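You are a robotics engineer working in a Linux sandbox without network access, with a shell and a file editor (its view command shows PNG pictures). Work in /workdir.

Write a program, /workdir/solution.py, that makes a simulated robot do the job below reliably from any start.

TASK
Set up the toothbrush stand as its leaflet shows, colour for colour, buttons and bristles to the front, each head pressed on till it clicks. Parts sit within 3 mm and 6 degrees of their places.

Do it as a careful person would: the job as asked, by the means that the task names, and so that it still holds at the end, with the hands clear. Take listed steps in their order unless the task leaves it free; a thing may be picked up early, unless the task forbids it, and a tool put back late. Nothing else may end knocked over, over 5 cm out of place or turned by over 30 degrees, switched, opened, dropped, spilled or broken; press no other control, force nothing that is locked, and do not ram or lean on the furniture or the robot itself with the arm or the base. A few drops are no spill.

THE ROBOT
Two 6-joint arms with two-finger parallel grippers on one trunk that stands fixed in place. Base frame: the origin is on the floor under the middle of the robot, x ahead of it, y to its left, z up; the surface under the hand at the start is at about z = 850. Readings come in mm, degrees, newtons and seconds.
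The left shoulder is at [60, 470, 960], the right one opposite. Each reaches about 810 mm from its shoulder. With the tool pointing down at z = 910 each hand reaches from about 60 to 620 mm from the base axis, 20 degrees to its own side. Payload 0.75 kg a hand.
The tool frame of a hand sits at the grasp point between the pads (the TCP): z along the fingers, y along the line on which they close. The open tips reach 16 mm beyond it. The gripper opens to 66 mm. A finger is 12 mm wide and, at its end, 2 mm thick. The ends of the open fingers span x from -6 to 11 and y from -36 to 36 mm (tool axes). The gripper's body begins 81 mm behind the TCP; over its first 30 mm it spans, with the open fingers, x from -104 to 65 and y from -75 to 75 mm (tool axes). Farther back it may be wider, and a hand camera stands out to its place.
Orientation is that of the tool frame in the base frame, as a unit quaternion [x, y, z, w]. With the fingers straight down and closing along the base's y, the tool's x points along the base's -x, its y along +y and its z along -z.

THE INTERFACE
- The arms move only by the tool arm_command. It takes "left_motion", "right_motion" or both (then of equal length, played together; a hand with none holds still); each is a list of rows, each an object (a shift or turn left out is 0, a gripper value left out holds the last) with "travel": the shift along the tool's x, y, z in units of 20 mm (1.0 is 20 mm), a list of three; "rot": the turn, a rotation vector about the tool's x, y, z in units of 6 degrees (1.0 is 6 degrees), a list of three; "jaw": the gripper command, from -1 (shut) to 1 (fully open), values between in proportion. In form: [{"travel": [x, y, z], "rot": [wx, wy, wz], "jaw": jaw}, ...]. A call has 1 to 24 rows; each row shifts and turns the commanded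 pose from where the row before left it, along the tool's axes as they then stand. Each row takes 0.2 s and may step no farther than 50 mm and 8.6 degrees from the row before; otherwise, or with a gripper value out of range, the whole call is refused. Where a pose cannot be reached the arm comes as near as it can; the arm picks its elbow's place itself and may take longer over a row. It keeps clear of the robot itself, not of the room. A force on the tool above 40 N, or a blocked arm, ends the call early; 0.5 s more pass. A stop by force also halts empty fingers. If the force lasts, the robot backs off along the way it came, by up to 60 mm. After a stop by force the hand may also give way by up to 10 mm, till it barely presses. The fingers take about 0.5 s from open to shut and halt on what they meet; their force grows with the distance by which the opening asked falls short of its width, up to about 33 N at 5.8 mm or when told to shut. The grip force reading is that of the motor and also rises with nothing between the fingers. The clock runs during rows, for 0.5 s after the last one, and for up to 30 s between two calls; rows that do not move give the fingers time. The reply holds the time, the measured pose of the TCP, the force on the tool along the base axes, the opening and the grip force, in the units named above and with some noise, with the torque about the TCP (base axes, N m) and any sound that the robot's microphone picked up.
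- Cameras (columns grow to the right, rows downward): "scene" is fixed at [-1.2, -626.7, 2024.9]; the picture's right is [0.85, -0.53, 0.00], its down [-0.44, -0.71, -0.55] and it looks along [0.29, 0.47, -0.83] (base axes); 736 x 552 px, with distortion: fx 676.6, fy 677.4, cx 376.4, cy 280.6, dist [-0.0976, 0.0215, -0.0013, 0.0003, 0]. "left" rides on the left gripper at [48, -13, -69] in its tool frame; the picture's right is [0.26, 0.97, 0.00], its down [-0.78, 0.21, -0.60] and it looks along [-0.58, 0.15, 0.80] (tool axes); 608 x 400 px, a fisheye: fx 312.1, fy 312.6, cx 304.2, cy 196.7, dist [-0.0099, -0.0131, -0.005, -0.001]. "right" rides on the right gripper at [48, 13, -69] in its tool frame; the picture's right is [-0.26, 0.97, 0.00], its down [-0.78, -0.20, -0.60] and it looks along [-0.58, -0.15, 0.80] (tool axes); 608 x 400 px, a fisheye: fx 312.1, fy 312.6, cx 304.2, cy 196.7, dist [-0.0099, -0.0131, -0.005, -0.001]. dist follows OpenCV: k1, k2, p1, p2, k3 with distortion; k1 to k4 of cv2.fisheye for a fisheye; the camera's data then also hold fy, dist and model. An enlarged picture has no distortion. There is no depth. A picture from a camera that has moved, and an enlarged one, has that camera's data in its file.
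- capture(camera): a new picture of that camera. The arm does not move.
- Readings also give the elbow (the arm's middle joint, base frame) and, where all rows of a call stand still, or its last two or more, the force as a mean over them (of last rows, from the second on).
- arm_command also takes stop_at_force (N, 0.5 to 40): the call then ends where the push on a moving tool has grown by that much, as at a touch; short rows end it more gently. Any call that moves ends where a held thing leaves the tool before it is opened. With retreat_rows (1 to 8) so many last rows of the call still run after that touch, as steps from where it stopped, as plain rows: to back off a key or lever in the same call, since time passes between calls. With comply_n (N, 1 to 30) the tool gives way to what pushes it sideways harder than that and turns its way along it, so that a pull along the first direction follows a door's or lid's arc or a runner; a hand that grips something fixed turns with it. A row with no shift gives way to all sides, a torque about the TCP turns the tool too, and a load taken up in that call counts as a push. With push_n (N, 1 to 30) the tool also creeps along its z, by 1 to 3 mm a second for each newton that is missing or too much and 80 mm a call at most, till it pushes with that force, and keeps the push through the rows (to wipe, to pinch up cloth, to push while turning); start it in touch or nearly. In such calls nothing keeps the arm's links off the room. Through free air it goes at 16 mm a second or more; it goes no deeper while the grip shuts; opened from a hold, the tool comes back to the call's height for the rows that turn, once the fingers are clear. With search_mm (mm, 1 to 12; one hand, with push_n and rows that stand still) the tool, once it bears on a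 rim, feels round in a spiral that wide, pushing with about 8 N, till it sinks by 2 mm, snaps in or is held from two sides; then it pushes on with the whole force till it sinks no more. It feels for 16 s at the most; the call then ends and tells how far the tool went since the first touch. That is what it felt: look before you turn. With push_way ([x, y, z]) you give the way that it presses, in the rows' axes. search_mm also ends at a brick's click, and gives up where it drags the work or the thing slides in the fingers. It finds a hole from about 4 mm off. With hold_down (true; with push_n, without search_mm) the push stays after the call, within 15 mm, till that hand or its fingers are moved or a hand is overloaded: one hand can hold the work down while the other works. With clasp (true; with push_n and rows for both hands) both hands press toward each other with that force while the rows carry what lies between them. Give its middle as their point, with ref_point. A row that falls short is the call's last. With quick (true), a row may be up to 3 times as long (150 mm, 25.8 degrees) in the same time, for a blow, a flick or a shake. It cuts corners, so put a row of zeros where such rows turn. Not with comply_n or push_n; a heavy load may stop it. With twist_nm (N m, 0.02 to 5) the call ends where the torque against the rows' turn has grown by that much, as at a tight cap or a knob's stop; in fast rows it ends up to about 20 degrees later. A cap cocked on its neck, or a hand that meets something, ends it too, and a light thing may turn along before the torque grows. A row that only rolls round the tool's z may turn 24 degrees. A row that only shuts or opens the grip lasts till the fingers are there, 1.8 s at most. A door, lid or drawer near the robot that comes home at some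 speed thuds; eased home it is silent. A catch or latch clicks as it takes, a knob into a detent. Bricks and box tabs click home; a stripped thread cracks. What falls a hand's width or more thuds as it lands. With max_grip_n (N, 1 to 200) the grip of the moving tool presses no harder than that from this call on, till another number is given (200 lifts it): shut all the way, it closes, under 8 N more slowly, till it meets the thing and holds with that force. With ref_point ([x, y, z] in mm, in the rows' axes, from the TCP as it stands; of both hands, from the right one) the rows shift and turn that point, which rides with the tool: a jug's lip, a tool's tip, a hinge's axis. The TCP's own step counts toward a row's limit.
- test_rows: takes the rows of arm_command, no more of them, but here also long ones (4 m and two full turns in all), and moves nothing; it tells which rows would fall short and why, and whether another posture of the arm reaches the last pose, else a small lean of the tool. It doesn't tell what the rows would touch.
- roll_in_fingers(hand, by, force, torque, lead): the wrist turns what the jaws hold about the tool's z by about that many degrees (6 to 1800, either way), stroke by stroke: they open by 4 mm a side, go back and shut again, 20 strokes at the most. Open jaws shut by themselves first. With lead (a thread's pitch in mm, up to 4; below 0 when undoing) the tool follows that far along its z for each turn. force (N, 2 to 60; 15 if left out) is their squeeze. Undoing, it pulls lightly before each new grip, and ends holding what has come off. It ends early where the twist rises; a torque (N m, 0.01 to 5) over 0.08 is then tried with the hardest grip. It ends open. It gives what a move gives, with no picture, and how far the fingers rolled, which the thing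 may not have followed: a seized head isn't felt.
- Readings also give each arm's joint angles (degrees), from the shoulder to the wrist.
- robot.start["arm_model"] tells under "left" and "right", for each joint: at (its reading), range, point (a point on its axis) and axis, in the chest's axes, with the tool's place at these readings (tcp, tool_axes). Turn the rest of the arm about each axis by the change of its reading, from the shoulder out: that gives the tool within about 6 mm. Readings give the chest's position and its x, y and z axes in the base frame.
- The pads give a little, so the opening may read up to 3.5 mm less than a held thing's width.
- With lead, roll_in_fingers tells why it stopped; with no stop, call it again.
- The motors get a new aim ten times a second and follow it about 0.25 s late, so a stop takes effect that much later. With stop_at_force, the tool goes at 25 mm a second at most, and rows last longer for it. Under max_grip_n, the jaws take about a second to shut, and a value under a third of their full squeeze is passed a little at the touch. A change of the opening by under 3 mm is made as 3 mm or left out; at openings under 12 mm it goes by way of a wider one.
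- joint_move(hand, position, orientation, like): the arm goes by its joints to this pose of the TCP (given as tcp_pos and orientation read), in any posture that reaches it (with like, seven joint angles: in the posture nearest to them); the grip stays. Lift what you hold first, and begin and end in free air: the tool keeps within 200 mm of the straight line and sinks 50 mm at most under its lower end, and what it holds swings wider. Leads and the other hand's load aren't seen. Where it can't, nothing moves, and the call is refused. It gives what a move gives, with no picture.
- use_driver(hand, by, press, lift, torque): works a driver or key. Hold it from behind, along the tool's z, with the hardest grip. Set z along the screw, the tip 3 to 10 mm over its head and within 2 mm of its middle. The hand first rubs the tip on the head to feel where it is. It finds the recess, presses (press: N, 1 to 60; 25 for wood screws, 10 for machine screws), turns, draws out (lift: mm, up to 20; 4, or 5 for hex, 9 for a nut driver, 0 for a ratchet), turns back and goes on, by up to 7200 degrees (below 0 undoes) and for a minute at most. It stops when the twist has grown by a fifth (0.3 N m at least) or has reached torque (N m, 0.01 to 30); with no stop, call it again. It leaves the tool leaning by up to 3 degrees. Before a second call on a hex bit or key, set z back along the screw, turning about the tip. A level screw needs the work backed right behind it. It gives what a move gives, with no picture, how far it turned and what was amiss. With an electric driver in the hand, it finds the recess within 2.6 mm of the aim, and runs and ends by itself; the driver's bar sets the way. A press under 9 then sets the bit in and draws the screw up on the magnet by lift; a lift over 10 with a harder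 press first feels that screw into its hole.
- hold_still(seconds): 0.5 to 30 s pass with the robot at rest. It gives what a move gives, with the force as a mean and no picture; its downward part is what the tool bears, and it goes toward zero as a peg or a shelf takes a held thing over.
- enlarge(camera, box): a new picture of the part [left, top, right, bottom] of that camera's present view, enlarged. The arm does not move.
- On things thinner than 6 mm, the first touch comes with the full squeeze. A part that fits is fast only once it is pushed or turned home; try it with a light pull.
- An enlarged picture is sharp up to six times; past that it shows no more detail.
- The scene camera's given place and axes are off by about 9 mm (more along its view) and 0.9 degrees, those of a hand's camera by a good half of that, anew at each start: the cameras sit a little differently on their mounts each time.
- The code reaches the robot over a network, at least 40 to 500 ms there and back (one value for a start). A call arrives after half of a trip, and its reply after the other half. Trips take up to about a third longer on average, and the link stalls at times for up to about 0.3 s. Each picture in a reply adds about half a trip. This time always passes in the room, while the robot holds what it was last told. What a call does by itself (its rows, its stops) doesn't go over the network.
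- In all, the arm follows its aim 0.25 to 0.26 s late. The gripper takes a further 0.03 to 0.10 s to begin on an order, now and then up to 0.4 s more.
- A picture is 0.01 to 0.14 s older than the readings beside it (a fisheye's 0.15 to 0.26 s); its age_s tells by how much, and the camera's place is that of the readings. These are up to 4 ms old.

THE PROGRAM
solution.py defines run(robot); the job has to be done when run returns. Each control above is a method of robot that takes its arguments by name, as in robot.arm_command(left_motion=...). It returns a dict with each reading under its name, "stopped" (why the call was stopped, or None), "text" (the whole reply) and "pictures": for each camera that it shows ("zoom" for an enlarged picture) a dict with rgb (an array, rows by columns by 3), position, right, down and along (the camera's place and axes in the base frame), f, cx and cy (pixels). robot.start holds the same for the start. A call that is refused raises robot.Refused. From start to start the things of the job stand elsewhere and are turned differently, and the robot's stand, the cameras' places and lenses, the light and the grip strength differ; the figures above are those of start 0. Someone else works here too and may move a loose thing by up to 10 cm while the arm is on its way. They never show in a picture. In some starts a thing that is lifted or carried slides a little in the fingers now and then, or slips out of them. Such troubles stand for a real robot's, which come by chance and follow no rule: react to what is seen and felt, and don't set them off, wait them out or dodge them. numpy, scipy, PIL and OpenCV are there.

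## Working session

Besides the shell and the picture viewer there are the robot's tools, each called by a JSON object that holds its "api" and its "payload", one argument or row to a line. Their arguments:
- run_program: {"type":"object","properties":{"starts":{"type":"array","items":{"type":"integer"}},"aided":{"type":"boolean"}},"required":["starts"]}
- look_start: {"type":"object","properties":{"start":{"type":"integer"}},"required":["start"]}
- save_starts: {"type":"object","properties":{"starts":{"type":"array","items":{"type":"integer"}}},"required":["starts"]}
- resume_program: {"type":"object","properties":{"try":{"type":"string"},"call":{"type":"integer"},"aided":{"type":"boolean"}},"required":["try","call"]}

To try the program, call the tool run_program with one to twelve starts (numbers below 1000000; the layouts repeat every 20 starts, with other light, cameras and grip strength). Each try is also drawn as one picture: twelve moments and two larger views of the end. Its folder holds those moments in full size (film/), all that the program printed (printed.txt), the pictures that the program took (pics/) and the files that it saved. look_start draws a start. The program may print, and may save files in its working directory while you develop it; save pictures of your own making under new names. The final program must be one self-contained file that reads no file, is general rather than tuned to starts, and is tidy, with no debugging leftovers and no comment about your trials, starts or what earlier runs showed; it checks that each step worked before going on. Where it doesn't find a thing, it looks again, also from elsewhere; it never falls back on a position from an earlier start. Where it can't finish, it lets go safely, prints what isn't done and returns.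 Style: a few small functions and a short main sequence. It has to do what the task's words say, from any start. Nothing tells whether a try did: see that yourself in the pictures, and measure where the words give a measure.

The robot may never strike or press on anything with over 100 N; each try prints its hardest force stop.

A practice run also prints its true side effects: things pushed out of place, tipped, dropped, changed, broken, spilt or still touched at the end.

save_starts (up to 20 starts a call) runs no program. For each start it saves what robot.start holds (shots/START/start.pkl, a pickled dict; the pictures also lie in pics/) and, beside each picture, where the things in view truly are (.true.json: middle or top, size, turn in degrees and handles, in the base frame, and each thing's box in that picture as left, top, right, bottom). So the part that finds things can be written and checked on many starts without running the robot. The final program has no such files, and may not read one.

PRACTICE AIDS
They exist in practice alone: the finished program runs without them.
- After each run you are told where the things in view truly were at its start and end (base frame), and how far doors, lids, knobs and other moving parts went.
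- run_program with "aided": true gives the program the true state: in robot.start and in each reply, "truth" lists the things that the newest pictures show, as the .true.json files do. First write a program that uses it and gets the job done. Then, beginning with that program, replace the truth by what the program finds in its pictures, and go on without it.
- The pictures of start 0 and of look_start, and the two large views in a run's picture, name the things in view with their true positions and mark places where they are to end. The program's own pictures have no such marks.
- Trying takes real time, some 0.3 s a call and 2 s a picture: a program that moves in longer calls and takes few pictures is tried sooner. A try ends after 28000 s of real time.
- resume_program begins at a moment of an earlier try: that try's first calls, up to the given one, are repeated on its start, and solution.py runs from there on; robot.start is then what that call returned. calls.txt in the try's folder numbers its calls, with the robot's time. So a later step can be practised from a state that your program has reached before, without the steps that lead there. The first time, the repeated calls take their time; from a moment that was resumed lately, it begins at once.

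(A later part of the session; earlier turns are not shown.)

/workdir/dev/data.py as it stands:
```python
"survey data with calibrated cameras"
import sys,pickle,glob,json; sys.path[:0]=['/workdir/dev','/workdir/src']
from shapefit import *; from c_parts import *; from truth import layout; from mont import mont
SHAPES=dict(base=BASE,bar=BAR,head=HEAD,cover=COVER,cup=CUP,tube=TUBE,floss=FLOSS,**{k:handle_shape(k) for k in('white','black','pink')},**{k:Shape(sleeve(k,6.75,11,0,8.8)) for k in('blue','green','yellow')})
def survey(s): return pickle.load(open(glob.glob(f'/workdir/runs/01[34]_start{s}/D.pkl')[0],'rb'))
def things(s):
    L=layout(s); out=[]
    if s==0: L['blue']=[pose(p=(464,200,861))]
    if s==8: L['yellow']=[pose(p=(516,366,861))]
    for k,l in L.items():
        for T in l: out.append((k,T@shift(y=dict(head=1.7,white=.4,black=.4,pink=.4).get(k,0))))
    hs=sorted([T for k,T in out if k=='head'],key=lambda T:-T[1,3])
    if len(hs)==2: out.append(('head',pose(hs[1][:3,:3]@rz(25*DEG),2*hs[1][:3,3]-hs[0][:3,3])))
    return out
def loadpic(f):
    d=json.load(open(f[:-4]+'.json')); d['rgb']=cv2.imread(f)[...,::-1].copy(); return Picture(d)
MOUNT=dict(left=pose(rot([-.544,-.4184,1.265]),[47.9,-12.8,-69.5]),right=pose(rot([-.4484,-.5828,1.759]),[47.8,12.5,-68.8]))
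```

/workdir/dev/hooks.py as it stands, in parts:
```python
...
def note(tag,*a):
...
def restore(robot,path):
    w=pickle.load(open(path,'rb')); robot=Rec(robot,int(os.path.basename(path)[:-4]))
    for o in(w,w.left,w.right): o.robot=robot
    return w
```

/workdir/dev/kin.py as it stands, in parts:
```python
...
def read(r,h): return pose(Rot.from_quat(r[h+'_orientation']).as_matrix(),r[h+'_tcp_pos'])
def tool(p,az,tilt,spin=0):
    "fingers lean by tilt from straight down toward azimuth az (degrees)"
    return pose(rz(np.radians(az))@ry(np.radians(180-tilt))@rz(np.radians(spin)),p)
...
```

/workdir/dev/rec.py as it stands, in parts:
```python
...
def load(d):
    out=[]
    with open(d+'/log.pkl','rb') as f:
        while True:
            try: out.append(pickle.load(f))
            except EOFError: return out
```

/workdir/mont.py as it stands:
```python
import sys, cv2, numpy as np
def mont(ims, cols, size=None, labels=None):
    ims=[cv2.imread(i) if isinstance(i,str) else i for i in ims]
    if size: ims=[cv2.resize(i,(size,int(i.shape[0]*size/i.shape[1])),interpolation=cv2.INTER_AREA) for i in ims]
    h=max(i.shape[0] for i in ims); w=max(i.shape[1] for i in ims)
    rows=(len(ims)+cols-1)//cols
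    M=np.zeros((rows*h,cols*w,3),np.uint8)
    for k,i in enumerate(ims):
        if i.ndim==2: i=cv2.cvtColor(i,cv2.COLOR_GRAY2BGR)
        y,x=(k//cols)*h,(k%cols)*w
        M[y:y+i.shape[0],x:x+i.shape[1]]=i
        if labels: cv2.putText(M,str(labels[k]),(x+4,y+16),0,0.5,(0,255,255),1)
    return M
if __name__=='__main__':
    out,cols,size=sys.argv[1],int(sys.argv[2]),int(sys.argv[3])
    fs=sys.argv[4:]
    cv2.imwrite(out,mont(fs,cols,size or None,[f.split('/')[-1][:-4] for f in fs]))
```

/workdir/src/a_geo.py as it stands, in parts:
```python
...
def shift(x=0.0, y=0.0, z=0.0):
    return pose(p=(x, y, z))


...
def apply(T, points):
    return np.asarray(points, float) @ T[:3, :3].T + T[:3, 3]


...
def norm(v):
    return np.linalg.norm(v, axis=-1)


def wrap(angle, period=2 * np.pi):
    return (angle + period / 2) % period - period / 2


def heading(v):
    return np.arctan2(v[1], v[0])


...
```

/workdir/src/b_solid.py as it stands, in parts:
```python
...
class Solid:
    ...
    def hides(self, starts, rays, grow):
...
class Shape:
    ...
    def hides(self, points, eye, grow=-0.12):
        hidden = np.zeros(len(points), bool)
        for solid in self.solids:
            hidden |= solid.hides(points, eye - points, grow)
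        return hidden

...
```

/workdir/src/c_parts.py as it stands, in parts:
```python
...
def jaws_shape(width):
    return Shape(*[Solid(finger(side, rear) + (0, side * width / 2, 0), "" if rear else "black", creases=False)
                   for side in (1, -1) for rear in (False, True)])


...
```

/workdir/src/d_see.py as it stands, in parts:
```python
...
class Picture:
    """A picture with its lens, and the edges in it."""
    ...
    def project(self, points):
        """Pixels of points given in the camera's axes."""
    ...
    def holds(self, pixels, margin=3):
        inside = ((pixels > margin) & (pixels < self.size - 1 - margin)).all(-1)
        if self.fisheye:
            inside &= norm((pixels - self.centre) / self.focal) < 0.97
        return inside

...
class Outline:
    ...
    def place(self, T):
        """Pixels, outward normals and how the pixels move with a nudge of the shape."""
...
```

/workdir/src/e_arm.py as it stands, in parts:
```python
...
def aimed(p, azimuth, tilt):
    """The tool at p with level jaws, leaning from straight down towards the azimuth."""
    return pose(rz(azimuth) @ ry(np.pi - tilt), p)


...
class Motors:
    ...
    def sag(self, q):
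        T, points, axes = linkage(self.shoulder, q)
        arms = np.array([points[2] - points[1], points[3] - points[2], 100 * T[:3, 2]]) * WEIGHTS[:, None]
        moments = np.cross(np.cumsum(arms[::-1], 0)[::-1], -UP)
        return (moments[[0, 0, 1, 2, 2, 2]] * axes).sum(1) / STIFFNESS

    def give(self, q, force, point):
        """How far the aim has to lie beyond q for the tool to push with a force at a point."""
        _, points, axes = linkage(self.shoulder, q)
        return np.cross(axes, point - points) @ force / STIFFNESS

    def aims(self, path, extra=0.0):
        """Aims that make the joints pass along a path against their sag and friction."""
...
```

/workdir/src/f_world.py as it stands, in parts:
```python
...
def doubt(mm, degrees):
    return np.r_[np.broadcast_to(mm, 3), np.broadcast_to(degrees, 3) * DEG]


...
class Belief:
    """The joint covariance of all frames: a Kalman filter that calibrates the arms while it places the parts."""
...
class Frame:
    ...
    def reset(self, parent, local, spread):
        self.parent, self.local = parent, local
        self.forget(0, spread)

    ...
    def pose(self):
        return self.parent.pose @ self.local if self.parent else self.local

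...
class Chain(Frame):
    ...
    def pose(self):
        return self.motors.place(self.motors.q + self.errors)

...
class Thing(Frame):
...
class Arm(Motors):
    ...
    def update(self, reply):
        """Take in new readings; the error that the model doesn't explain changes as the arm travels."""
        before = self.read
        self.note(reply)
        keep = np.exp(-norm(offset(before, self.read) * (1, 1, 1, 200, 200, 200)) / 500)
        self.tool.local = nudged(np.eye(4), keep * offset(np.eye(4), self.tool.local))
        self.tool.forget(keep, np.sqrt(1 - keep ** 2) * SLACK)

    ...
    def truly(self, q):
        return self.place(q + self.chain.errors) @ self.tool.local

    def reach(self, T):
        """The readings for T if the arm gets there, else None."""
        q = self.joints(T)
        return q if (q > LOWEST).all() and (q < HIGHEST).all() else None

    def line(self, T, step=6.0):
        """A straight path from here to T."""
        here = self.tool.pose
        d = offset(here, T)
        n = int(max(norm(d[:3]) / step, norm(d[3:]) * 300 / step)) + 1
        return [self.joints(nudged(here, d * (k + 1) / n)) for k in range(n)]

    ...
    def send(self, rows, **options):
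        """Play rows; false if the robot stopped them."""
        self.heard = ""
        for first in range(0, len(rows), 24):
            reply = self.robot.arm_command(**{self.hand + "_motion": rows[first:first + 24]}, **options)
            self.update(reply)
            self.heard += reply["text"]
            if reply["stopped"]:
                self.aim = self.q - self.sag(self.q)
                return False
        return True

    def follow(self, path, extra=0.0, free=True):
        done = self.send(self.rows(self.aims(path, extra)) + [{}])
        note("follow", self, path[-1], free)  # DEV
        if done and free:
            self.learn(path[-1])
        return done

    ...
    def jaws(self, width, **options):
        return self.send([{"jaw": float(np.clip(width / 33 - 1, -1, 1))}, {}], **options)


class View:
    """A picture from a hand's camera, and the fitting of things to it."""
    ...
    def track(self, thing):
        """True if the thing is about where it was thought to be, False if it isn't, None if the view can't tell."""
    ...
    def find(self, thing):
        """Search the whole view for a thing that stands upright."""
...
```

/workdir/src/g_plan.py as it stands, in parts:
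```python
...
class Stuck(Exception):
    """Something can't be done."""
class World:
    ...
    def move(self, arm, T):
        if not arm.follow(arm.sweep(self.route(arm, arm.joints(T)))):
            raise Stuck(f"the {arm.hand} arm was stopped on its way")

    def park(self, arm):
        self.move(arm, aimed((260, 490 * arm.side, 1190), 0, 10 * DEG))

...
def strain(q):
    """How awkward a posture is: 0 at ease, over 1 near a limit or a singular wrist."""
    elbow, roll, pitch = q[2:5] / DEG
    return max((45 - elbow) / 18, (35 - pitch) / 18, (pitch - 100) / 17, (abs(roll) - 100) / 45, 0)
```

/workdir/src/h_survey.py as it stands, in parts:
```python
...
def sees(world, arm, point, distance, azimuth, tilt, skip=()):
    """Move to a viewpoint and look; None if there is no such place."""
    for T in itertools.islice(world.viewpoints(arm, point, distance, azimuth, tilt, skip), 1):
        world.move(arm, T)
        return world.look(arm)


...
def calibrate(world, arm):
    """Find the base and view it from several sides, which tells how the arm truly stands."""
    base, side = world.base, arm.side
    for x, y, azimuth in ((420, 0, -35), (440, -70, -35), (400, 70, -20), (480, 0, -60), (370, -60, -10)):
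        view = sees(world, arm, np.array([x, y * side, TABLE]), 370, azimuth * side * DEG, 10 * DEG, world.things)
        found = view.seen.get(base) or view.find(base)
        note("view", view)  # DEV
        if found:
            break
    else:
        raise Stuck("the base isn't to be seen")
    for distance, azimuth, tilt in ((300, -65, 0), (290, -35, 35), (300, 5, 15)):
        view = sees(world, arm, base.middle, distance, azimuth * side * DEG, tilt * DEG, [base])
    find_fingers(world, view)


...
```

{"api": "resume_program", "payload": {
  "try": "017_start4",
  "call": 32
}}

```text
start 4: the program ran to its end; ended at 136 s after 29 calls; force stops 0; side effects: none; picture: runs/018_start4/film.png
truly, at the start (base frame, mm): toothbrush stand base middle [444.0, -1.0, 869.0], turned 111.0 degrees; brush holder bar middle [360.0, 281.0, 864.0], turned -89.0 degrees; white toothbrush handle middle [434.0, 273.0, 937.0], turned -64.0 degrees; blue ring middle [512.0, 206.0, 865.0], turned -89.0 degrees; bristle cover middle [397.0, -409.0, 867.0], turned -27.0 degrees; black toothbrush handle middle [436.0, 205.0, 937.0], turned -119.0 degrees; yellow ring middle [509.0, 342.0, 865.0], turned -89.0 degrees; bristle cover middle [545.0, -213.0, 867.0], turned -149.0 degrees; pink toothbrush handle middle [433.0, 341.0, 937.0], turned -79.0 degrees; green ring middle [510.0, 274.0, 865.0], turned -89.0 degrees; bristle cover middle [457.0, -405.0, 867.0], turned -172.0 degrees; rinse cup middle [453.0, -223.0, 895.0], turned -54.0 degrees; mint toothpaste tube middle [568.0, -333.0, 917.0], turned -144.0 degrees; purple floss box middle [496.0, -360.0, 879.0], turned 26.0 degrees; sonic brush head middle [373.0, -231.0, 893.0], turned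 -107.0 degrees; sonic brush head middle [376.0, -292.0, 893.0], turned -72.0 degrees
truly, at the end (base frame, mm): toothbrush stand base middle [433.0, 10.0, 869.0], turned 117.0 degrees; brush holder bar middle [360.0, 281.0, 864.0], turned -89.0 degrees; white toothbrush handle middle [434.0, 273.0, 937.0], turned -64.0 degrees; blue ring middle [512.0, 206.0, 865.0], turned -89.0 degrees; bristle cover middle [397.0, -409.0, 867.0], turned -27.0 degrees; black toothbrush handle middle [436.0, 205.0, 937.0], turned -119.0 degrees; bristle cover middle [545.0, -213.0, 867.0], turned -149.0 degrees; pink toothbrush handle middle [433.0, 341.0, 937.0], turned -79.0 degrees; green ring middle [510.0, 274.0, 865.0], turned -89.0 degrees; bristle cover middle [457.0, -405.0, 867.0], turned -172.0 degrees; rinse cup middle [453.0, -223.0, 895.0], turned -54.0 degrees; mint toothpaste tube middle [568.0, -333.0, 917.0], turned -144.0 degrees; purple floss box middle [496.0, -360.0, 879.0], turned 26.0 degrees; sonic brush head middle [373.0, -231.0, 893.0], turned -107.0 degrees; sonic brush head middle [376.0, -292.0, 893.0], turned -72.0 degrees; sonic brush head middle [380.0, -352.0, 893.0], turned -47.0 degrees
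```

```bash
cd /workdir; cut -c1-260 runs/018_start4/log.txt; python mont.py tmp/m.png 3 500 runs/018_start4/ov/00[2-7].jpg
```

```text
[32] strain 0 [-41.6  43.9  59.6 -24.6  56.4  53.6]
[33]   go [471.  40. 944.] miss [-1.4  1.1 -0.4] dq [ 0.07 -0.16  0.36 -0.24  0.18  0.25] F [-4.  2. -1.] w 66.1 
[34] view 1 l base .84/.82/s.6/z1 tube .65/.85/s1.0/z2 cup .83/.75/s1.0/z1 head .85/.93/s.6/z1 head .58/.93/s.9/z1 head .60/.84/s1.0/z1 flos .97/.72/s.6/z1 cove .98/.74/s1.0/z1
[36]   go [473.   9. 914.] miss [-2.1  0.8  0.1] dq [-0.   -0.52  0.99 -0.38 -0.39  0.36] F [-6.  6. -1.] w 53.9 
[37]   go [473.   9. 914.] miss [-1.5  0.4 -1.7] dq [-0.01 -0.18  0.68 -0.32 -0.34  0.17] F [-6.  6. -0.] w 53.9 
[38]   go [473.   9. 914.] miss [-1.2  0.1 -1. ] dq [-0.05 -0.11  0.4  -0.13 -0.17 -0.02] F [-7.  6. -1.] w 53.9 
[39]   go [473.   9. 914.] miss [0.2 0.7 0.1] dq [-0.03  0.13 -0.4   0.46  0.51  0.05] F [-7.  6. -0.] w 53.9 
[40] view 2 l base .85/.79/s.6/z1 tube .65/.84/s1.0/z1 cup .84/.80/s1.0/z1 head .40/.92/s.7/z0 flos 1.00/.72/s.6/z1 cove .73/.70/s.7/z0 cove 1.00/.77/s1.0/z0
[41]   go [473.   9. 892.] miss [0.9 0.6 0.7] dq [ 0.01 -0.23  0.3   0.24 -0.41 -0.25] F [ 1. -1.  2.] w 53.9 
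[42]   go [473.   9. 892.] miss [-0.5 -0.7 -0.5] dq [-0.01 -0.01  0.2  -0.34 -0.27  0.29] F [-5.  4.  1.] w 53.9 
[43]   go [473.   9. 892.] miss [ 0.2 -0.4 -0.2] dq [-0.02 -0.05  0.21 -0.09 -0.39  0.2 ] F [-1.  1.  0.] w 53.9 
[44] view 3 l base .80/.76/s.5/z1 tube .70/.85/s1.0/z0 cup .85/.80/s1.0/z1 head .44/.95/s.7/z0 flos 1.00/.73/s.6/z0 cove .73/.80/s.7/z0 cove .96/.71/s1.0/z0
[45] width 38.1 clock: 108.6
left_tcp_pos: [473.4, 9.2, 892.2]
left_orientation: [0.652, 0.713, -0.175, 0.188]
left_force: [-2.7, 0.7, -0.5]
left_mean force: [-2.16, 2.06, -0.02]
left_wrist_torque: [-0.01, 0.26, -0.25]
left_gripper_width: 38.1
left_gripper_force: 25.8
left_joint angles: [41.8, 44.1, 0.0, 59.0, 24.1, 56.9, -52.9]
left_elbow: [248.0, 302.1, 1134.0]
right_tcp_pos: [254.0, -485.5, 1190.9]
right_orientation: [0.017, 0.997, 0.012, 0.075]
right_force: [-0.2, -0.1, 0.4]
right_mean force: [0.02, 0.14, 0.13]
right_wrist_torque: [0.04, -0.01, 0.0]
right_gripper_width: 66.1
right_gripper_force: 0.0
right_joint angles: [-6.9, -30.4, 0.0, 92.7, 2.4, 109.3, -4.0]
right_elbow: [-40.1, -458.0, 1248.9]
left joints allow a turn about the tool's z of: [120.0, -220.0]
chest position: [0.1, -0.1, 959.7]
chest axes: [[1.0, 0.0, 0.0], [0.0, 1.0, 0.0], [0.0, 0.0, 1.0]]
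[46] view 4 l base .78/.76/s.4/z0 tube .66/.86/s1.0/z1 cup .87/.82/s.8/z1 flos .98/.79/s.6/z0 cove 1.00/.73/s1.0/z0
[46] rel [ 12.4 -28.6  41.7   2.9  -0.4  -0.8]
[46] MARK gripped cpu 1
[47]   go [473.   9. 896.] miss [-0.1  0.  -3.7] dq [-0.05  0.25  0.19  0.09 -0.34 -0.02] F [ 1. -1. -6.] w 38.1 contact
[48] force [2.1, -1.4, -5.7] [-0.16, -0.24, 0.06]
[49]   go [473.   9. 900.] miss [-1.1  1.3 -7.8] dq [-0.08  0.5   0.34  0.38 -0.15  0.04] F [-2.  1. -7.] w 38.1 contact
[50] force [-0.9, -0.8, -6.7] [-0.02, -0.22, 0.01]
[51]   go [473.   9. 904.] miss [ -1.8   2.5 -11.6] dq [-0.03  0.63  0.75  0.3  -0.27  0.34] F [-1.  0. -9.] w 38.1 contact
[52] force [-0.8, -0.3, -8.9] [-0.05, -0.35, 0.04]
[53]   go [473.   9. 910.] miss [ -3.2   4.7 -16.8] dq [-0.02  0.94  0.93  0.62  0.19  0.4 ] F [ -4.   4. -12.] w 38.1 contact
[54] force [-2.9, 2.5, -11.8] [-0.04, -0.31, -0.08]
[55] view 5 l base .79/.69/s.4/z0 tube .67/.85/s1.0/z1 cup .88/.81/s1.0/z2 flos .91/.71/s.6/z0 cove 1.00/.70/s1.0/z0
[55] base [444.2   4.6 850.8] 0.5678769257256112 [-1.  -0.2 -0.3 -0.3  1.6 -0.1]
[56] !! arm_command stopped in row 22 (left hand): the held thing left the tool; the commanded pose is now the measured one
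[56]   go [472.   8. 902.] miss [5.2 3.  1.3] dq [ 1.76 -1.57  2.68 -3.83 -4.14 10.08] F [-1.  1.  0.] w 0.0 contact
[57] view 6 l base .18/.67/s.5/z6 tube .80/.83/s.8/z1 cove 1.00/.74/s.5/z1
[57] base [478.1 -17.  861.5] 1.8356292816007047 [-1.  -0.2 -0.3 -0.3  1.6 -0.1]
[58]   go [477.  11. 894.] miss [ 1.9 -2.1  6.3] dq [-0.03 -0.14 -0.75  0.15  0.21 -0.14] F [ 1. -2.  4.] w 0.0 contact
[60]   go [479.  10. 950.] miss [ 1.1  0.4 -4.6] dq [ 0.06  0.58 -0.25  0.15  0.12 -0.28] F [ 0.  0. -3.] w 53.9 
[61] view 7 l base .20/.60/s.4/z3 cove 1.00/.74/s.2/z0
```

View /workdir/tmp/m.png

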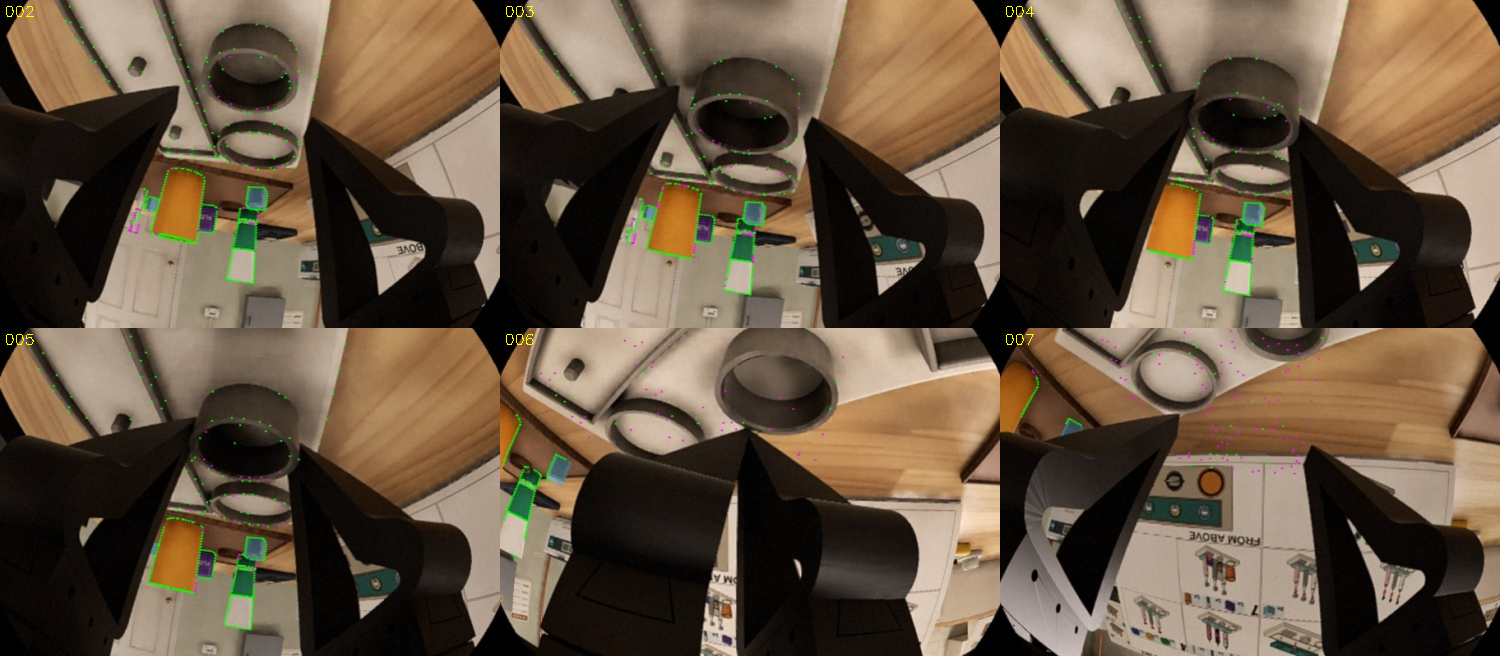

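```bash
cd /workdir
python - <<'E'
import pickle,glob
seen=set()
for f in sorted(glob.glob('/workdir/runs/*/log.pkl')):
    fh=open(f,'rb')
    try:
        while True:
            x=pickle.load(fh)
            items=x if isinstance(x,list) else [x]
            for it in items:
                for d in it:
                    if isinstance(d,dict) and d.get('stopped'): print(f.split('/')[-2],d['stopped'])
    except Exception as e: pass
E
grep -h -i "stop" runs/*/calls.txt runs/*/printed.txt | cut -c1-220 | sort | uniq | head -20
```

```text
010_start4 stopped in row 3 (left hand): the held thing left the tool; the commanded pose is now the measured one
011_start4 stopped in row 4 (left hand): the held thing left the tool; the commanded pose is now the measured one
018_start4 stopped in row 22 (left hand): the held thing left the tool; the commanded pose is now the measured one
[417.  20. 890.] [2.2, -3.8, 1.9] 0.0 stopped in row 4 (left hand): the held thing left the tool; the commanded pose is now the measured one
[418.  23. 891.] [-0.9, 0.3, 0.1] 0.0 stopped in row 3 (left hand): the held thing left the tool; the commanded pose is now the measured one
```

```bash
cd /workdir; cat > src/i_base.py <<'E'
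from h_survey import *  # DEV

# ---------------------------------------------------------------- facing the base towards the robot

FACING = -85 * DEG
DRAG, COUPLE = 11.0, 8.0  # N that it takes to slide the base, and at each end to turn it


def finger_path(world, arm, points, skip):
    """The best path of the shut hand through the points, leaning as far as its reach needs."""
    obstacles, best = world.obstacles(skip), (0, None)
    for turn, least in itertools.product((0, -20, 20, -40, 40), (5, 20, 35)):
        path = []
        for p in points:
            leaning = (arm.reach(aimed(p, heading(p - arm.shoulder) + turn * DEG, t * DEG)) for t in range(least, 56))
            path.append(next((q for q in leaning if q is not None and strain(q) < 0.4), None))
        if all(q is not None for q in path):
            room = world.room(arm, path[::2], 0, obstacles, floor=TABLE - 20).min()
            best = max(best, ((room + 20 - 0.1 * least - 0.1 * abs(turn)) * (room > 2), path), key=lambda b: b[0])
    if best[1] is None:
        raise Stuck("the hands can't get round the base")
    return best[1]


def together(world, aims):
    """The arms pass through their aims in step."""
    rows = {arm: arm.rows(aims[arm]) for arm in aims}
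    count = max(map(len, rows.values())) + 1
    for first in range(0, count, 24):
        reply = world.robot.arm_command(**{arm.hand + "_motion": (r + [{}] * count)[first:min(first + 24, count)]
                                           for arm, r in rows.items()})
        for arm in aims:
            arm.update(reply)
            note("at", arm.hand, arm.tool.pose[:3, 3], arm.force)  # DEV
        if reply["stopped"]:
            break


def shove(world, poses, fingers):
    """Push the base through the poses. For each arm: its fingertip's place on the base, how far to stand off, and its push."""
    base, plans = world.base, {}
    for arm, (at, off, push) in fingers.items():
        points = [apply(T, at) for T in poses]
        way = [T[:3, :3] @ push for T in poses]
        before, after = (points[i] - off * way[i] / norm(way[i]) for i in (0, -1))
        points = [before + 45 * UP, before] + [points[0]] * 2 + points + [points[-1]] * 2 + [after, after + 45 * UP]
        way = [0 * UP] * 3 + [way[0] / 2] + way + [way[-1]] * 2 + [0 * UP] * 2
        plans[arm] = finger_path(world, arm, points, [t for t in world.things if t is base or t.placed]), way
    for arm, (path, _) in plans.items():
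        arm.jaws(0)
        world.move(arm, arm.truly(path[0]))
    for arm, (path, _) in plans.items():
        arm.follow(arm.line(arm.truly(path[1])), free=False)
    together(world, {arm: [aim + arm.give(q, force, arm.place(q)[:3, 3]) for q, aim, force in zip(path[2:], arm.aims(path[2:]), way[2:])]
                     for arm, (path, way) in plans.items()})
    base.reset(None, poses[-1], doubt((10, 10, 0.3), (0.1, 0.1, 8)))
    for arm in plans:
        arm.follow(arm.line(shift(z=60) @ arm.tool.pose, 20))
        arm.jaws(66)
        if arm is not list(plans)[-1]:
            world.park(arm)
    see_base(world, arm)
    world.park(arm)


def slide_base(world, to):
    """Draw the base along by a fingertip in its middle socket."""
    start = world.base.pose
    way = to - start[:3, 3]
    poses = [shift(*p) @ start for p in np.linspace(0 * way, way * (1 + 6 / norm(way)), int(norm(way) / 6) + 2)]
    push = start[:3, :3].T @ (DRAG * way / norm(way) - 3 * UP)
    shove(world, poses, {world.left if start[1, 3] > 0 else world.right: ((*TUBE_AT, DECK + 17), 0, push)})


def swing_base(world, turn):
    """Turn the base on the spot, with a fingertip of each hand against a long side."""
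    start = world.base.pose
    poses = [start @ pose(rz(a)) for a in np.linspace(0, turn, int(abs(turn) / (4.5 * DEG)) + 2)]
    ends = [((98 * s, -70 * s * np.sign(turn), DECK), 14, (0, COUPLE * s * np.sign(turn), 0)) for s in (1, -1)]
    ends.sort(key=lambda end: apply(poses[len(poses) // 2], end[0])[1])
    shove(world, poses, dict(zip((world.right, world.left), ends)))


def see_base(world, arm):
    for azimuth in (-40, -10, -70):
        view = sees(world, arm, world.base.middle, 330, azimuth * arm.side * DEG, 15 * DEG, world.things)
        if view and (view.seen[world.base] or view.find(world.base)):
            return
    raise Stuck("the base isn't to be seen")


def face_base(world):
    """Turn the base to face the robot, so that both hands get at all its places."""
    for _ in range(8):
        base = world.base.pose
        turn = wrap(FACING - heading(base[:, 0]))
        faces = abs(turn) < 12 * DEG
        to = world.site + (0 if faces else 20, 0, 0)
        note("base", base[:3, 3], world.site, turn / DEG)  # DEV
        if norm(base[:3, 3] - to) > 24:
            slide_base(world, to)
        elif not faces:
            swing_base(world, turn if abs(turn) < 90 * DEG else turn - np.sign(turn) * 65 * DEG)
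        else:
            return
E
python - <<'E'
import re
p='/workdir/src/f_world.py'; s=open(p).read()
s=s.replace('''        self.note(reply)
        keep =''','''        self.note(reply)
        if reply["stopped"]:
            self.aim = self.q - self.sag(self.q)
        keep =''').replace('''            if reply["stopped"]:
                self.aim = self.q - self.sag(self.q)
                return False''','''            if reply["stopped"]:
                return False''')
open(p,'w').write(s)
E
cat > solution.py <<'E'
import os; os.environ['OMP_NUM_THREADS']=os.environ['OPENBLAS_NUM_THREADS']='1'
import sys; sys.path[:0]=['/workdir/dev','/workdir/src']
import hooks
from i_base import *
def run(robot):
    w=hooks.restore(robot,'/workdir/runs/017_start4/st/32.pkl')
    w.park(w.left)
    face_base(w); note('mark',w,'faced')
E
```

```text
(no output)
```

{"api": "resume_program", "payload": {
  "try": "017_start4",
  "call": 32
}}

```text
start 4: the program crashed; ended at 176 s after 31 calls; force stops 1, the hardest at 40 N; side effects: none; picture: runs/019_start4/film.png
truly, at the start (base frame, mm): toothbrush stand base middle [444.0, -1.0, 869.0], turned 111.0 degrees; brush holder bar middle [360.0, 281.0, 864.0], turned -89.0 degrees; white toothbrush handle middle [434.0, 273.0, 937.0], turned -64.0 degrees; blue ring middle [512.0, 206.0, 865.0], turned -89.0 degrees; bristle cover middle [397.0, -409.0, 867.0], turned -27.0 degrees; black toothbrush handle middle [436.0, 205.0, 937.0], turned -119.0 degrees; yellow ring middle [509.0, 342.0, 865.0], turned -89.0 degrees; bristle cover middle [545.0, -213.0, 867.0], turned -149.0 degrees; pink toothbrush handle middle [433.0, 341.0, 937.0], turned -79.0 degrees; green ring middle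 [510.0, 274.0, 865.0], turned -89.0 degrees; bristle cover middle [457.0, -405.0, 867.0], turned -172.0 degrees; rinse cup middle [453.0, -223.0, 895.0], turned -54.0 degrees; mint toothpaste tube middle [568.0, -333.0, 917.0], turned -144.0 degrees; purple floss box middle [496.0, -360.0, 879.0], turned 26.0 degrees; sonic brush head middle [373.0, -231.0, 893.0], turned -107.0 degrees; sonic brush head middle [376.0, -292.0, 893.0], turned -72.0 degrees
truly, at the end (base frame, mm): toothbrush stand base middle [424.0, -16.0, 869.0], turned 122.0 degrees; brush holder bar middle [360.0, 281.0, 864.0], turned -89.0 degrees; white toothbrush handle middle [434.0, 273.0, 937.0], turned -64.0 degrees; blue ring middle [512.0, 206.0, 865.0], turned -89.0 degrees; bristle cover middle [397.0, -409.0, 867.0], turned -27.0 degrees; black toothbrush handle middle [436.0, 205.0, 937.0], turned -119.0 degrees; yellow ring middle [509.0, 342.0, 865.0], turned -89.0 degrees; bristle cover middle [545.0, -213.0, 867.0], turned -149.0 degrees; pink toothbrush handle middle [433.0, 341.0, 937.0], turned -79.0 degrees; green ring middle [510.0, 274.0, 865.0], turned -89.0 degrees; bristle cover middle [457.0, -405.0, 867.0], turned -172.0 degrees; rinse cup middle [453.0, -223.0, 895.0], turned -54.0 degrees; mint toothpaste tube middle [568.0, -333.0, 917.0], turned -144.0 degrees; purple floss box middle [496.0, -360.0, 879.0], turned 26.0 degrees; sonic brush head middle [373.0, -231.0, 893.0], turned -107.0 degrees; sonic brush head middle [376.0, -292.0, 893.0], turned -72.0 degrees
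Traceback (most recent call last):
  File "solution.py", line 8, in run
    face_base(w); note('mark',w,'faced')
    ~~~~~~~~~^^^
  File "/workdir/src/i_base.py", line 103, in face_base
    swing_base(world, turn if abs(turn) < 90 * DEG else turn - np.sign(turn) * 65 * DEG)
    ~~~~~~~~~~^^^^^^^^^^^^^^^^^^^^^^^^^^^^^^^^^^^^^^^^^^^^^^^^^^^^^^^^^^^^^^^^^^^^^^^^^^
  File "/workdir/src/i_base.py", line 81, in swing_base
    shove(world, poses, dict(zip((world.right, world.left), ends)))
    ~~~~~^^^^^^^^^^^^^^^^^^^^^^^^^^^^^^^^^^^^^^^^^^^^^^^^^^^^^^^^^^
  File "/workdir/src/i_base.py", line 62, in shove
    see_base(world, arm)
    ~~~~~~~~^^^^^^^^^^^^
  File "/workdir/src/i_base.py", line 89, in see_base
    raise Stuck("the base isn't to be seen")
g_plan.Stuck: the base isn't to be seen
```

```bash
cd /workdir; grep -E "contact|base \[|!!| at |MARK" runs/019_start4/log.txt | cut -c1-170 | head -50; cat runs/019_start4/printed.txt | tail
```

```text
[33] base [447.3  -1.  849.9] [405.8 -27.  850. ] 164.14653934147586
[37]   go [474.   4. 888.] miss [ 1.6 -2.3  0.7] dq [-0.28 -0.4   0.65  0.13 -0.34 -0.22] F [-3. -3.  2.] w 0.0 contact
[38] at right [450.3 -22.7 928.1] [ 1.6  1.5 -2.2]
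[43] base [424.1 -24.8 850. ] [405.8 -27.  850. ] 172.48160330868578
[49]   go [ 361. -143.  872.] miss [ 1. -2. -1.] dq [-0.27  0.41 -0.49 -0.02  0.89  0.03] F [ 1. -0.  2.] w 0.0 contact
[50]   go [483.  87. 872.] miss [0.9 1.6 0.3] dq [ 0.21 -0.03 -0.01 -0.09  0.15 -0.09] F [ 2. -1.  1.] w 0.0 contact
[51] !! arm_command stopped in row 12 (right hand): the force on the tool passed its limit at 40 N (the readings are from after the stop); the commanded pose is now the m
[51] at right [ 420.1 -131.4  877.6] [ 2.6  2.6 -1.2]
[51] at left [428.2 103.7 887.2] [-5.   4.4 -0.4]
    ~~~~~~~~~~^^^^^^^^^^^^^^^^^^^^^^^^^^^^^^^^^^^^^^^^^^^^^^^^^^^^^^^^^^^^^^^^^^^^^^^^^^
  File "/workdir/src/i_base.py", line 81, in swing_base
    shove(world, poses, dict(zip((world.right, world.left), ends)))
    ~~~~~^^^^^^^^^^^^^^^^^^^^^^^^^^^^^^^^^^^^^^^^^^^^^^^^^^^^^^^^^^
  File "/workdir/src/i_base.py", line 62, in shove
    see_base(world, arm)
    ~~~~~~~~^^^^^^^^^^^^
  File "/workdir/src/i_base.py", line 89, in see_base
    raise Stuck("the base isn't to be seen")
g_plan.Stuck: the base isn't to be seen
```

```bash
cd /workdir; ls runs/019_start4/film runs/019_start4/ov; grep -E "^\[5[0-9]\]|^\[6" runs/019_start4/log.txt | cut -c1-200; tail -22 runs/019_start4/calls.txt | cut -c1-120;  python mont.py tmp/m.png 2 750 runs/019_start4/film/0[89]*.png runs/019_start4/ov/00[24].jpg
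```

```text
runs/019_start4/film:
00_87s.png
01_93s.png
02_99s.png
03_107s.png
04_115s.png
05_123s.png
06_137s.png
07_145s.png
08_155s.png
09_167s.png
10_176s.png
11_176s.png

runs/019_start4/ov:
001.jpg
002.jpg
003.jpg
004.jpg
[50]   go [483.  87. 872.] miss [0.9 1.6 0.3] dq [ 0.21 -0.03 -0.01 -0.09  0.15 -0.09] F [ 2. -1.  1.] w 0.0 contact
[51] !! arm_command stopped in row 12 (right hand): the force on the tool passed its limit at 40 N (the readings are from after the stop); the commanded pose is now the measured one
[51] at right [ 420.1 -131.4  877.6] [ 2.6  2.6 -1.2]
[51] at left [428.2 103.7 887.2] [-5.   4.4 -0.4]
[52]   go [ 417. -136.  938.] miss [-1.  -0.6 -2.1] dq [-0.07  0.38 -0.23  0.24  0.6  -0.11] F [ 0.  0. -2.] w 0.0 
[54]   go [ 255. -487. 1190.] miss [-1.1  0.9  4. ] dq [ 0.77  0.   -0.85 -0.55  0.58  0.39] F [ 1. -1.  1.] w 65.5 
[55]   go [426. 102. 947.] miss [ 2.8  1.9 -5.7] dq [ 0.47  1.   -0.64 -0.28  0.53  0.02] F [ 1. -0. -3.] w 0.0 
[57]   go [ 354.   48. 1100.] miss [ 5.7  0.8 -5.9] dq [ 0.66  1.18 -0.89 -0.22  0.58  0.21] F [ 1. -1. -0.] w 65.8 
[58] view 2 l base .19/.53/s.9/z5 blacH .85/.50/s1.0/z1 cove 1.00/.76/s1.0/z2 blueR .89/.26/s1.0/z1
[59]   go [ 288.  -13. 1080.] miss [ 4.7 -0.2  0.4] dq [ 0.59  0.31 -0.63 -0.33 -0.1   0.47] F [ 0. -2.  1.] w 65.8 
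[60] view 3 l ?base .12/.75/s.8/z2 ?base .18/.72/s.9/z2 ?base .37/.87/s.8/z4 ?base .18/.69/s.8/z2 base .19/.73/s.8/z3 bar .84/.41/s.8/z1 whitH .68/.75/s.9/z1 blacH .54/.61/s.9/z1 pinkH .70/.70/s1.0/z1
[62]   go [ 388.   54. 1079.] miss [ 3.7 -0.6 -4.9] dq [ 0.2   0.57  0.03  0.13 -0.51 -0.35] F [ 4. -4.  2.] w 65.8 
[63] view 4 l ?base .31/.78/s.9/z2 ?base .36/.84/s1.0/z3 ?base .38/.84/s1.0/z5 ?base .15/.59/s.8/z2 base .14/.54/s1.0/z2 cup .74/.72/s1.0/z0 cove 1.00/.79/s1.0/z1
42 115.1 s capture
43 120.5 s arm_command
44 122.7 s arm_command
45 128.1 s arm_command
46 129.8 s arm_command
47 135.6 s arm_command
48 136.9 s arm_command
49 139.6 s arm_command
50 142.3 s arm_command
51 145.4 s arm_command
52 147.2 s arm_command
53 148.8 s arm_command
54 154.7 s arm_command
55 156.6 s arm_command
56 158.3 s arm_command
57 161.6 s arm_command
58 161.9 s capture
59 167.1 s arm_command
60 167.5 s capture
61 174.4 s arm_command
62 175.5 s arm_command
63 176.1 s capture
```

View /workdir/tmp/m.png

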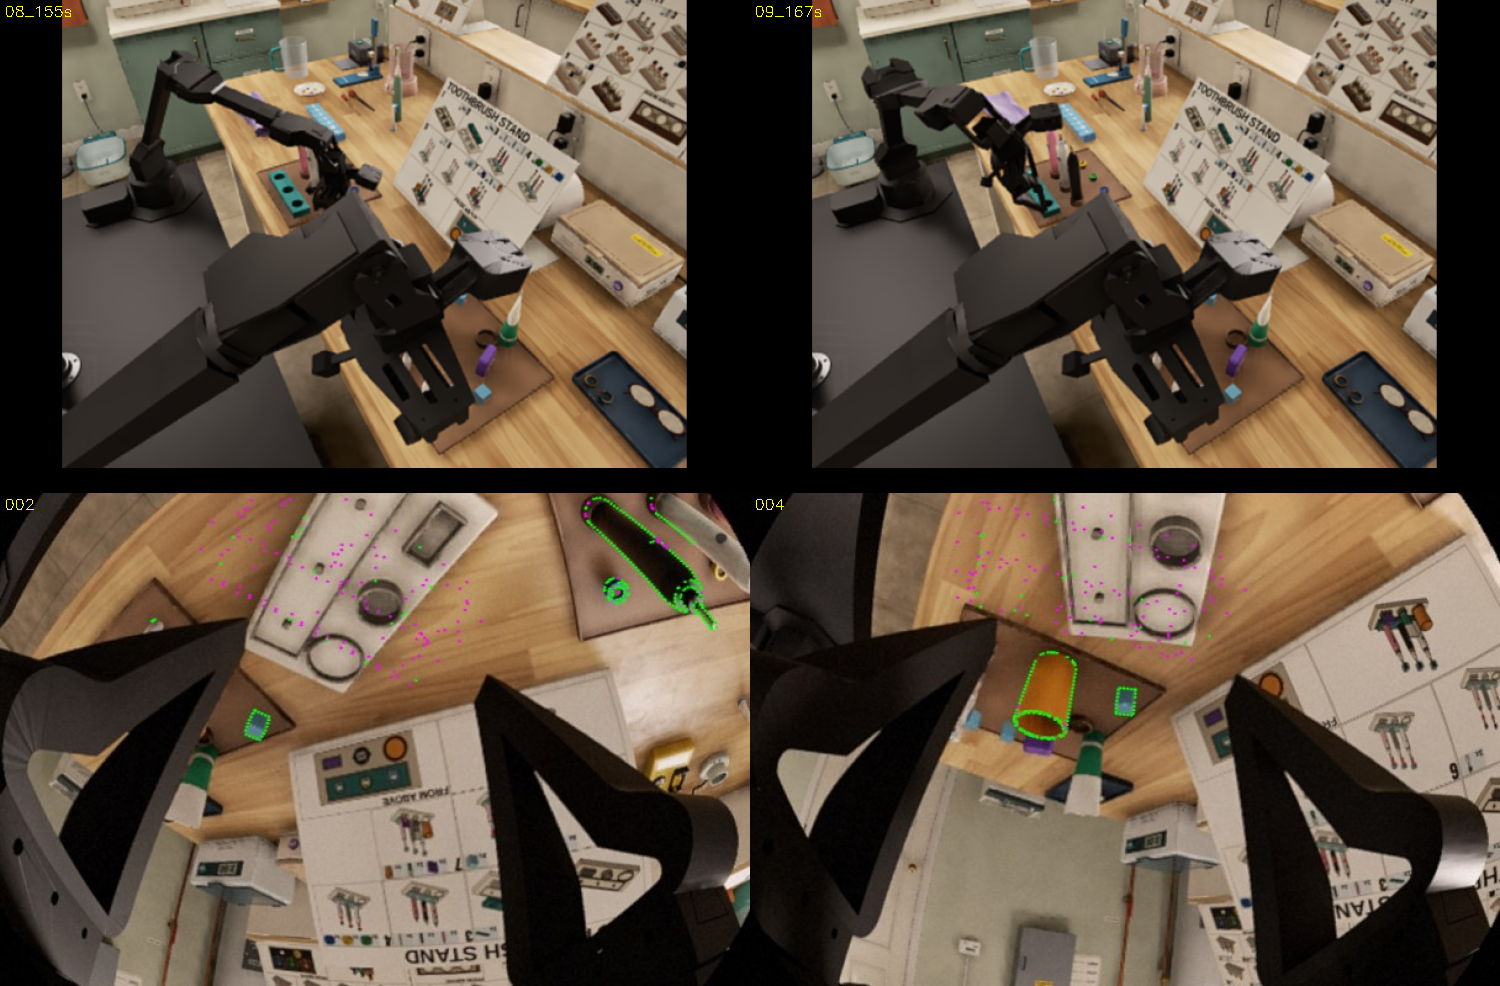

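```bash
cd /workdir; export OMP_NUM_THREADS=1 OPENBLAS_NUM_THREADS=1; cat tmp/w1.py | head -50; ls tmp | head -100
```

```text
import sys,time; sys.path[:0]=['/workdir/dev']
import hooks
from data import *; from f_world import *
NAMES=['base','bar','cup','tube','floss','white handle','black handle','pink handle','blue ring','yellow ring','green ring']+['head']*3+['cover']*3
def one(s,show=False):
    D=survey(s)[:-1]
    for h,q,r,p in D:
        T=Picture(p).place@inv(MOUNT[h]); r.update({h+'_orientation':Rotation.from_matrix(T[:3,:3]).as_quat(),h+'_tcp_pos':T[:3,3],h+'_joint angles':[1]*7,h+'_gripper_width':66,h+'_force':[0,0,0]})
    class R: start={**D[0][2],'pictures':{}}
    B=Belief(24); arms={}
    for h in('left','right'):
        d=[x for x in D if x[0]==h][0]; R.start={**d[2],'pictures':{h:d[3]}}; arms[h]=Arm(R,h,B)
    th=[Thing(B,n,KINDS[n]) for n in NAMES]; truth=things(s); t0=time.time(); ims=[]
    def err(t,T=None):
        T=t.pose if T is None else T
        c=[U for k,U in truth if k==t.name.split()[0]]; U=min(c,key=lambda U:norm(U[:3,3]-T[:3,3]))
        return T[:3,3]-U[:3,3],wrap(heading(T[:,0])-heading(U[:,0]),t.kind.period)/DEG if t.kind.period else 0
    stats=[]
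    n=len(D)//2; order=[2,3,4,1,0,5] if n==6 else [2,3,1,0]
    for h,q,r,p in [D[k] for k in order]+[D[n+k] for k in order]:
        a=arms[h]; a.update(r); v=View(a,th,p); hooks.LOG.clear()
        for t in th:
            if t.known: v.track(t)
        for t in th:
            if not t.known and (t is th[0] or th[0].known and (h=='left')==(t.name=='bar' or ' ' in t.name)): v.find(t)
        for tag,_,t,f in hooks.LOG:
            if f.length: stats.append((tag,t.name,norm(err(t,v.pose@f.T)[0]),f.edges,f.colour,f.length,f.surprise,f.share))
        if show: print(h,'base',err(th[0])[0],th[0].spread(None)[:2],'dq',a.chain.errors/DEG,'m',offset(a.mount,a.camera.local)/doubt(1,1),[(t.name[:5],'%.2f'%f.quality,'%.1f'%f.surprise) for tag,_,t,f in hooks.LOG if f.length and t is th[0]][:8])
        if show: ims.append(draw(v.picture,[(t.shape,inv(v.pose)@t.pose) for t in th if t.known],[(v.jaws,inv(v.pose)@a.tool.pose,1)],k=1))
    print(s,'%.0fs'%(time.time()-t0),' '.join(f'{t.name}:'+('%.0f/%.0f'%(norm(err(t)[0]),err(t)[1]) if t.known else '--') for t in th if not t.known or norm(err(t)[0])>14 or (abs(err(t)[1])>8 and t.name[-4:] not in('ndle','head'))),flush=True)
    if show: cv2.imwrite('tmp/m1.png',mont(ims,3,608))
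    return stats
if __name__=='__main__':
    S=[]
    for s in map(int,sys.argv[1:]): S+=one(s,len(sys.argv)==2)
    pickle.dump(S,open(f'tmp/stats{sys.argv[1]}.pkl','wb'))
a.py
b2.py
b3.py
base.py
c1.py
c2.py
colours.pkl
f1.py
f2.py
g1.py
g2.py
k1.py
m.png
m1.png
m2.png
o0.txt
o1.txt
ortho.py
p1.py
p2.py
s1.py
s2.py
s3.py
stats0.pkl
stats10.pkl
stats11.pkl
stats12.pkl
stats13.pkl
stats2.pkl
t1.py
t2.py
views.pkl
w1.py
w2.py
y1.py
```

```bash
cd /workdir; export OMP_NUM_THREADS=1 OPENBLAS_NUM_THREADS=1; cat > tmp/tray1.py <<'E'
import sys,time; sys.path[:0]=['/workdir/dev']
import hooks
from data import *; from f_world import *
NAMES=['base','bar','cup','tube','floss','white handle','black handle','pink handle','blue ring','yellow ring','green ring']+['head']*3+['cover']*3
def one(s):
    D=survey(s)[:-1]
    for h,q,r,p in D:
        T=Picture(p).place@inv(MOUNT[h]); r.update({h+'_orientation':Rotation.from_matrix(T[:3,:3]).as_quat(),h+'_tcp_pos':T[:3,3],h+'_joint angles':[1]*7,h+'_gripper_width':66,h+'_force':[0,0,0],'stopped':None})
    class R: start={**D[0][2],'pictures':{}}
    B=Belief(24); arms={}
    for h in('left','right'):
        d=[x for x in D if x[0]==h][0]; R.start={**d[2],'pictures':{h:d[3]}}; arms[h]=Arm(R,h,B)
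    th=[Thing(B,n,KINDS[n]) for n in NAMES]; truth=things(s)
    used=set()
    for t in th:
        for i,(k,U) in enumerate(truth):
            if k==t.name.split()[0] and i not in used:
                used.add(i); t.reset(None,U,doubt(.7,(0,0,1))); t.known=True; break
    out=[]
    for rep in range(2):
      for h,q,r,p in D:
        a=arms[h]; a.update(r); v=View(a,th,p)
        for t in th[:1] if rep==0 else th:
            if t.known: v.track(t)
        if rep: out.append((h,p,v.pose,a.tool.pose))
    return out
pickle.dump({s:one(s) for s in range(20)},open('tmp/calviews.pkl','wb'))
E
time python tmp/tray1.py
cat > tmp/tray2.py <<'E'
import sys; sys.path[:0]=['/workdir/dev']
from data import *; from d_see import *
V=pickle.load(open('tmp/calviews.pkl','rb')); ims=[]
xs=np.arange(720,200,-1.5); ys=np.arange(560,-620,-1.5)
P=np.stack([*np.meshgrid(xs,ys,indexing='ij'),np.full((len(xs),len(ys)),856.)],-1)
for s in map(int,sys.argv[1:]):
    st=[]
    for h,p,C,T in V[s]:
        pic=Picture(p); u=pic.project(apply(inv(C),P)).astype(np.float32)
        im=cv2.remap(p['rgb'],u,None,cv2.INTER_LINEAR).astype(np.float32)
        jaws=jaws_shape(66.).hides(apply(inv(T),P[::4,::4].reshape(-1,3)),apply(inv(T),C[:3,3]),3).reshape(P[::4,::4].shape[:2])
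        bad=~pic.holds(u)|(cv2.resize(jaws.astype(np.uint8),u.shape[1::-1])>0)|(norm(P-C[:3,3])>520); im[bad]=np.nan; st.append(im)
    im=np.nan_to_num(np.nanmedian(st,0)).astype(np.uint8)[...,::-1].copy()
    for y in range(-600,600,100): cv2.line(im,(int((560-y)/1.5),0),(int((560-y)/1.5),8),(0,255,255)); cv2.putText(im,str(y),(int((560-y)/1.5)-12,20),0,.35,(0,255,255))
    b=things(s)[0][1]; cv2.circle(im,(int((560-b[1,3])/1.5),int((720-b[0,3])/1.5)),89,(0,255,0))
    ims.append(im)
cv2.imwrite('tmp/m.png',mont(ims,2,None,sys.argv[1:]))
E
python tmp/tray2.py 4 2 10 12 15 16 2>/dev/null
```

```text
bash:  4831 Killed                     python tmp/tray1.py

real	2m59.900s
user	0m22.667s
sys	1m10.383s
```

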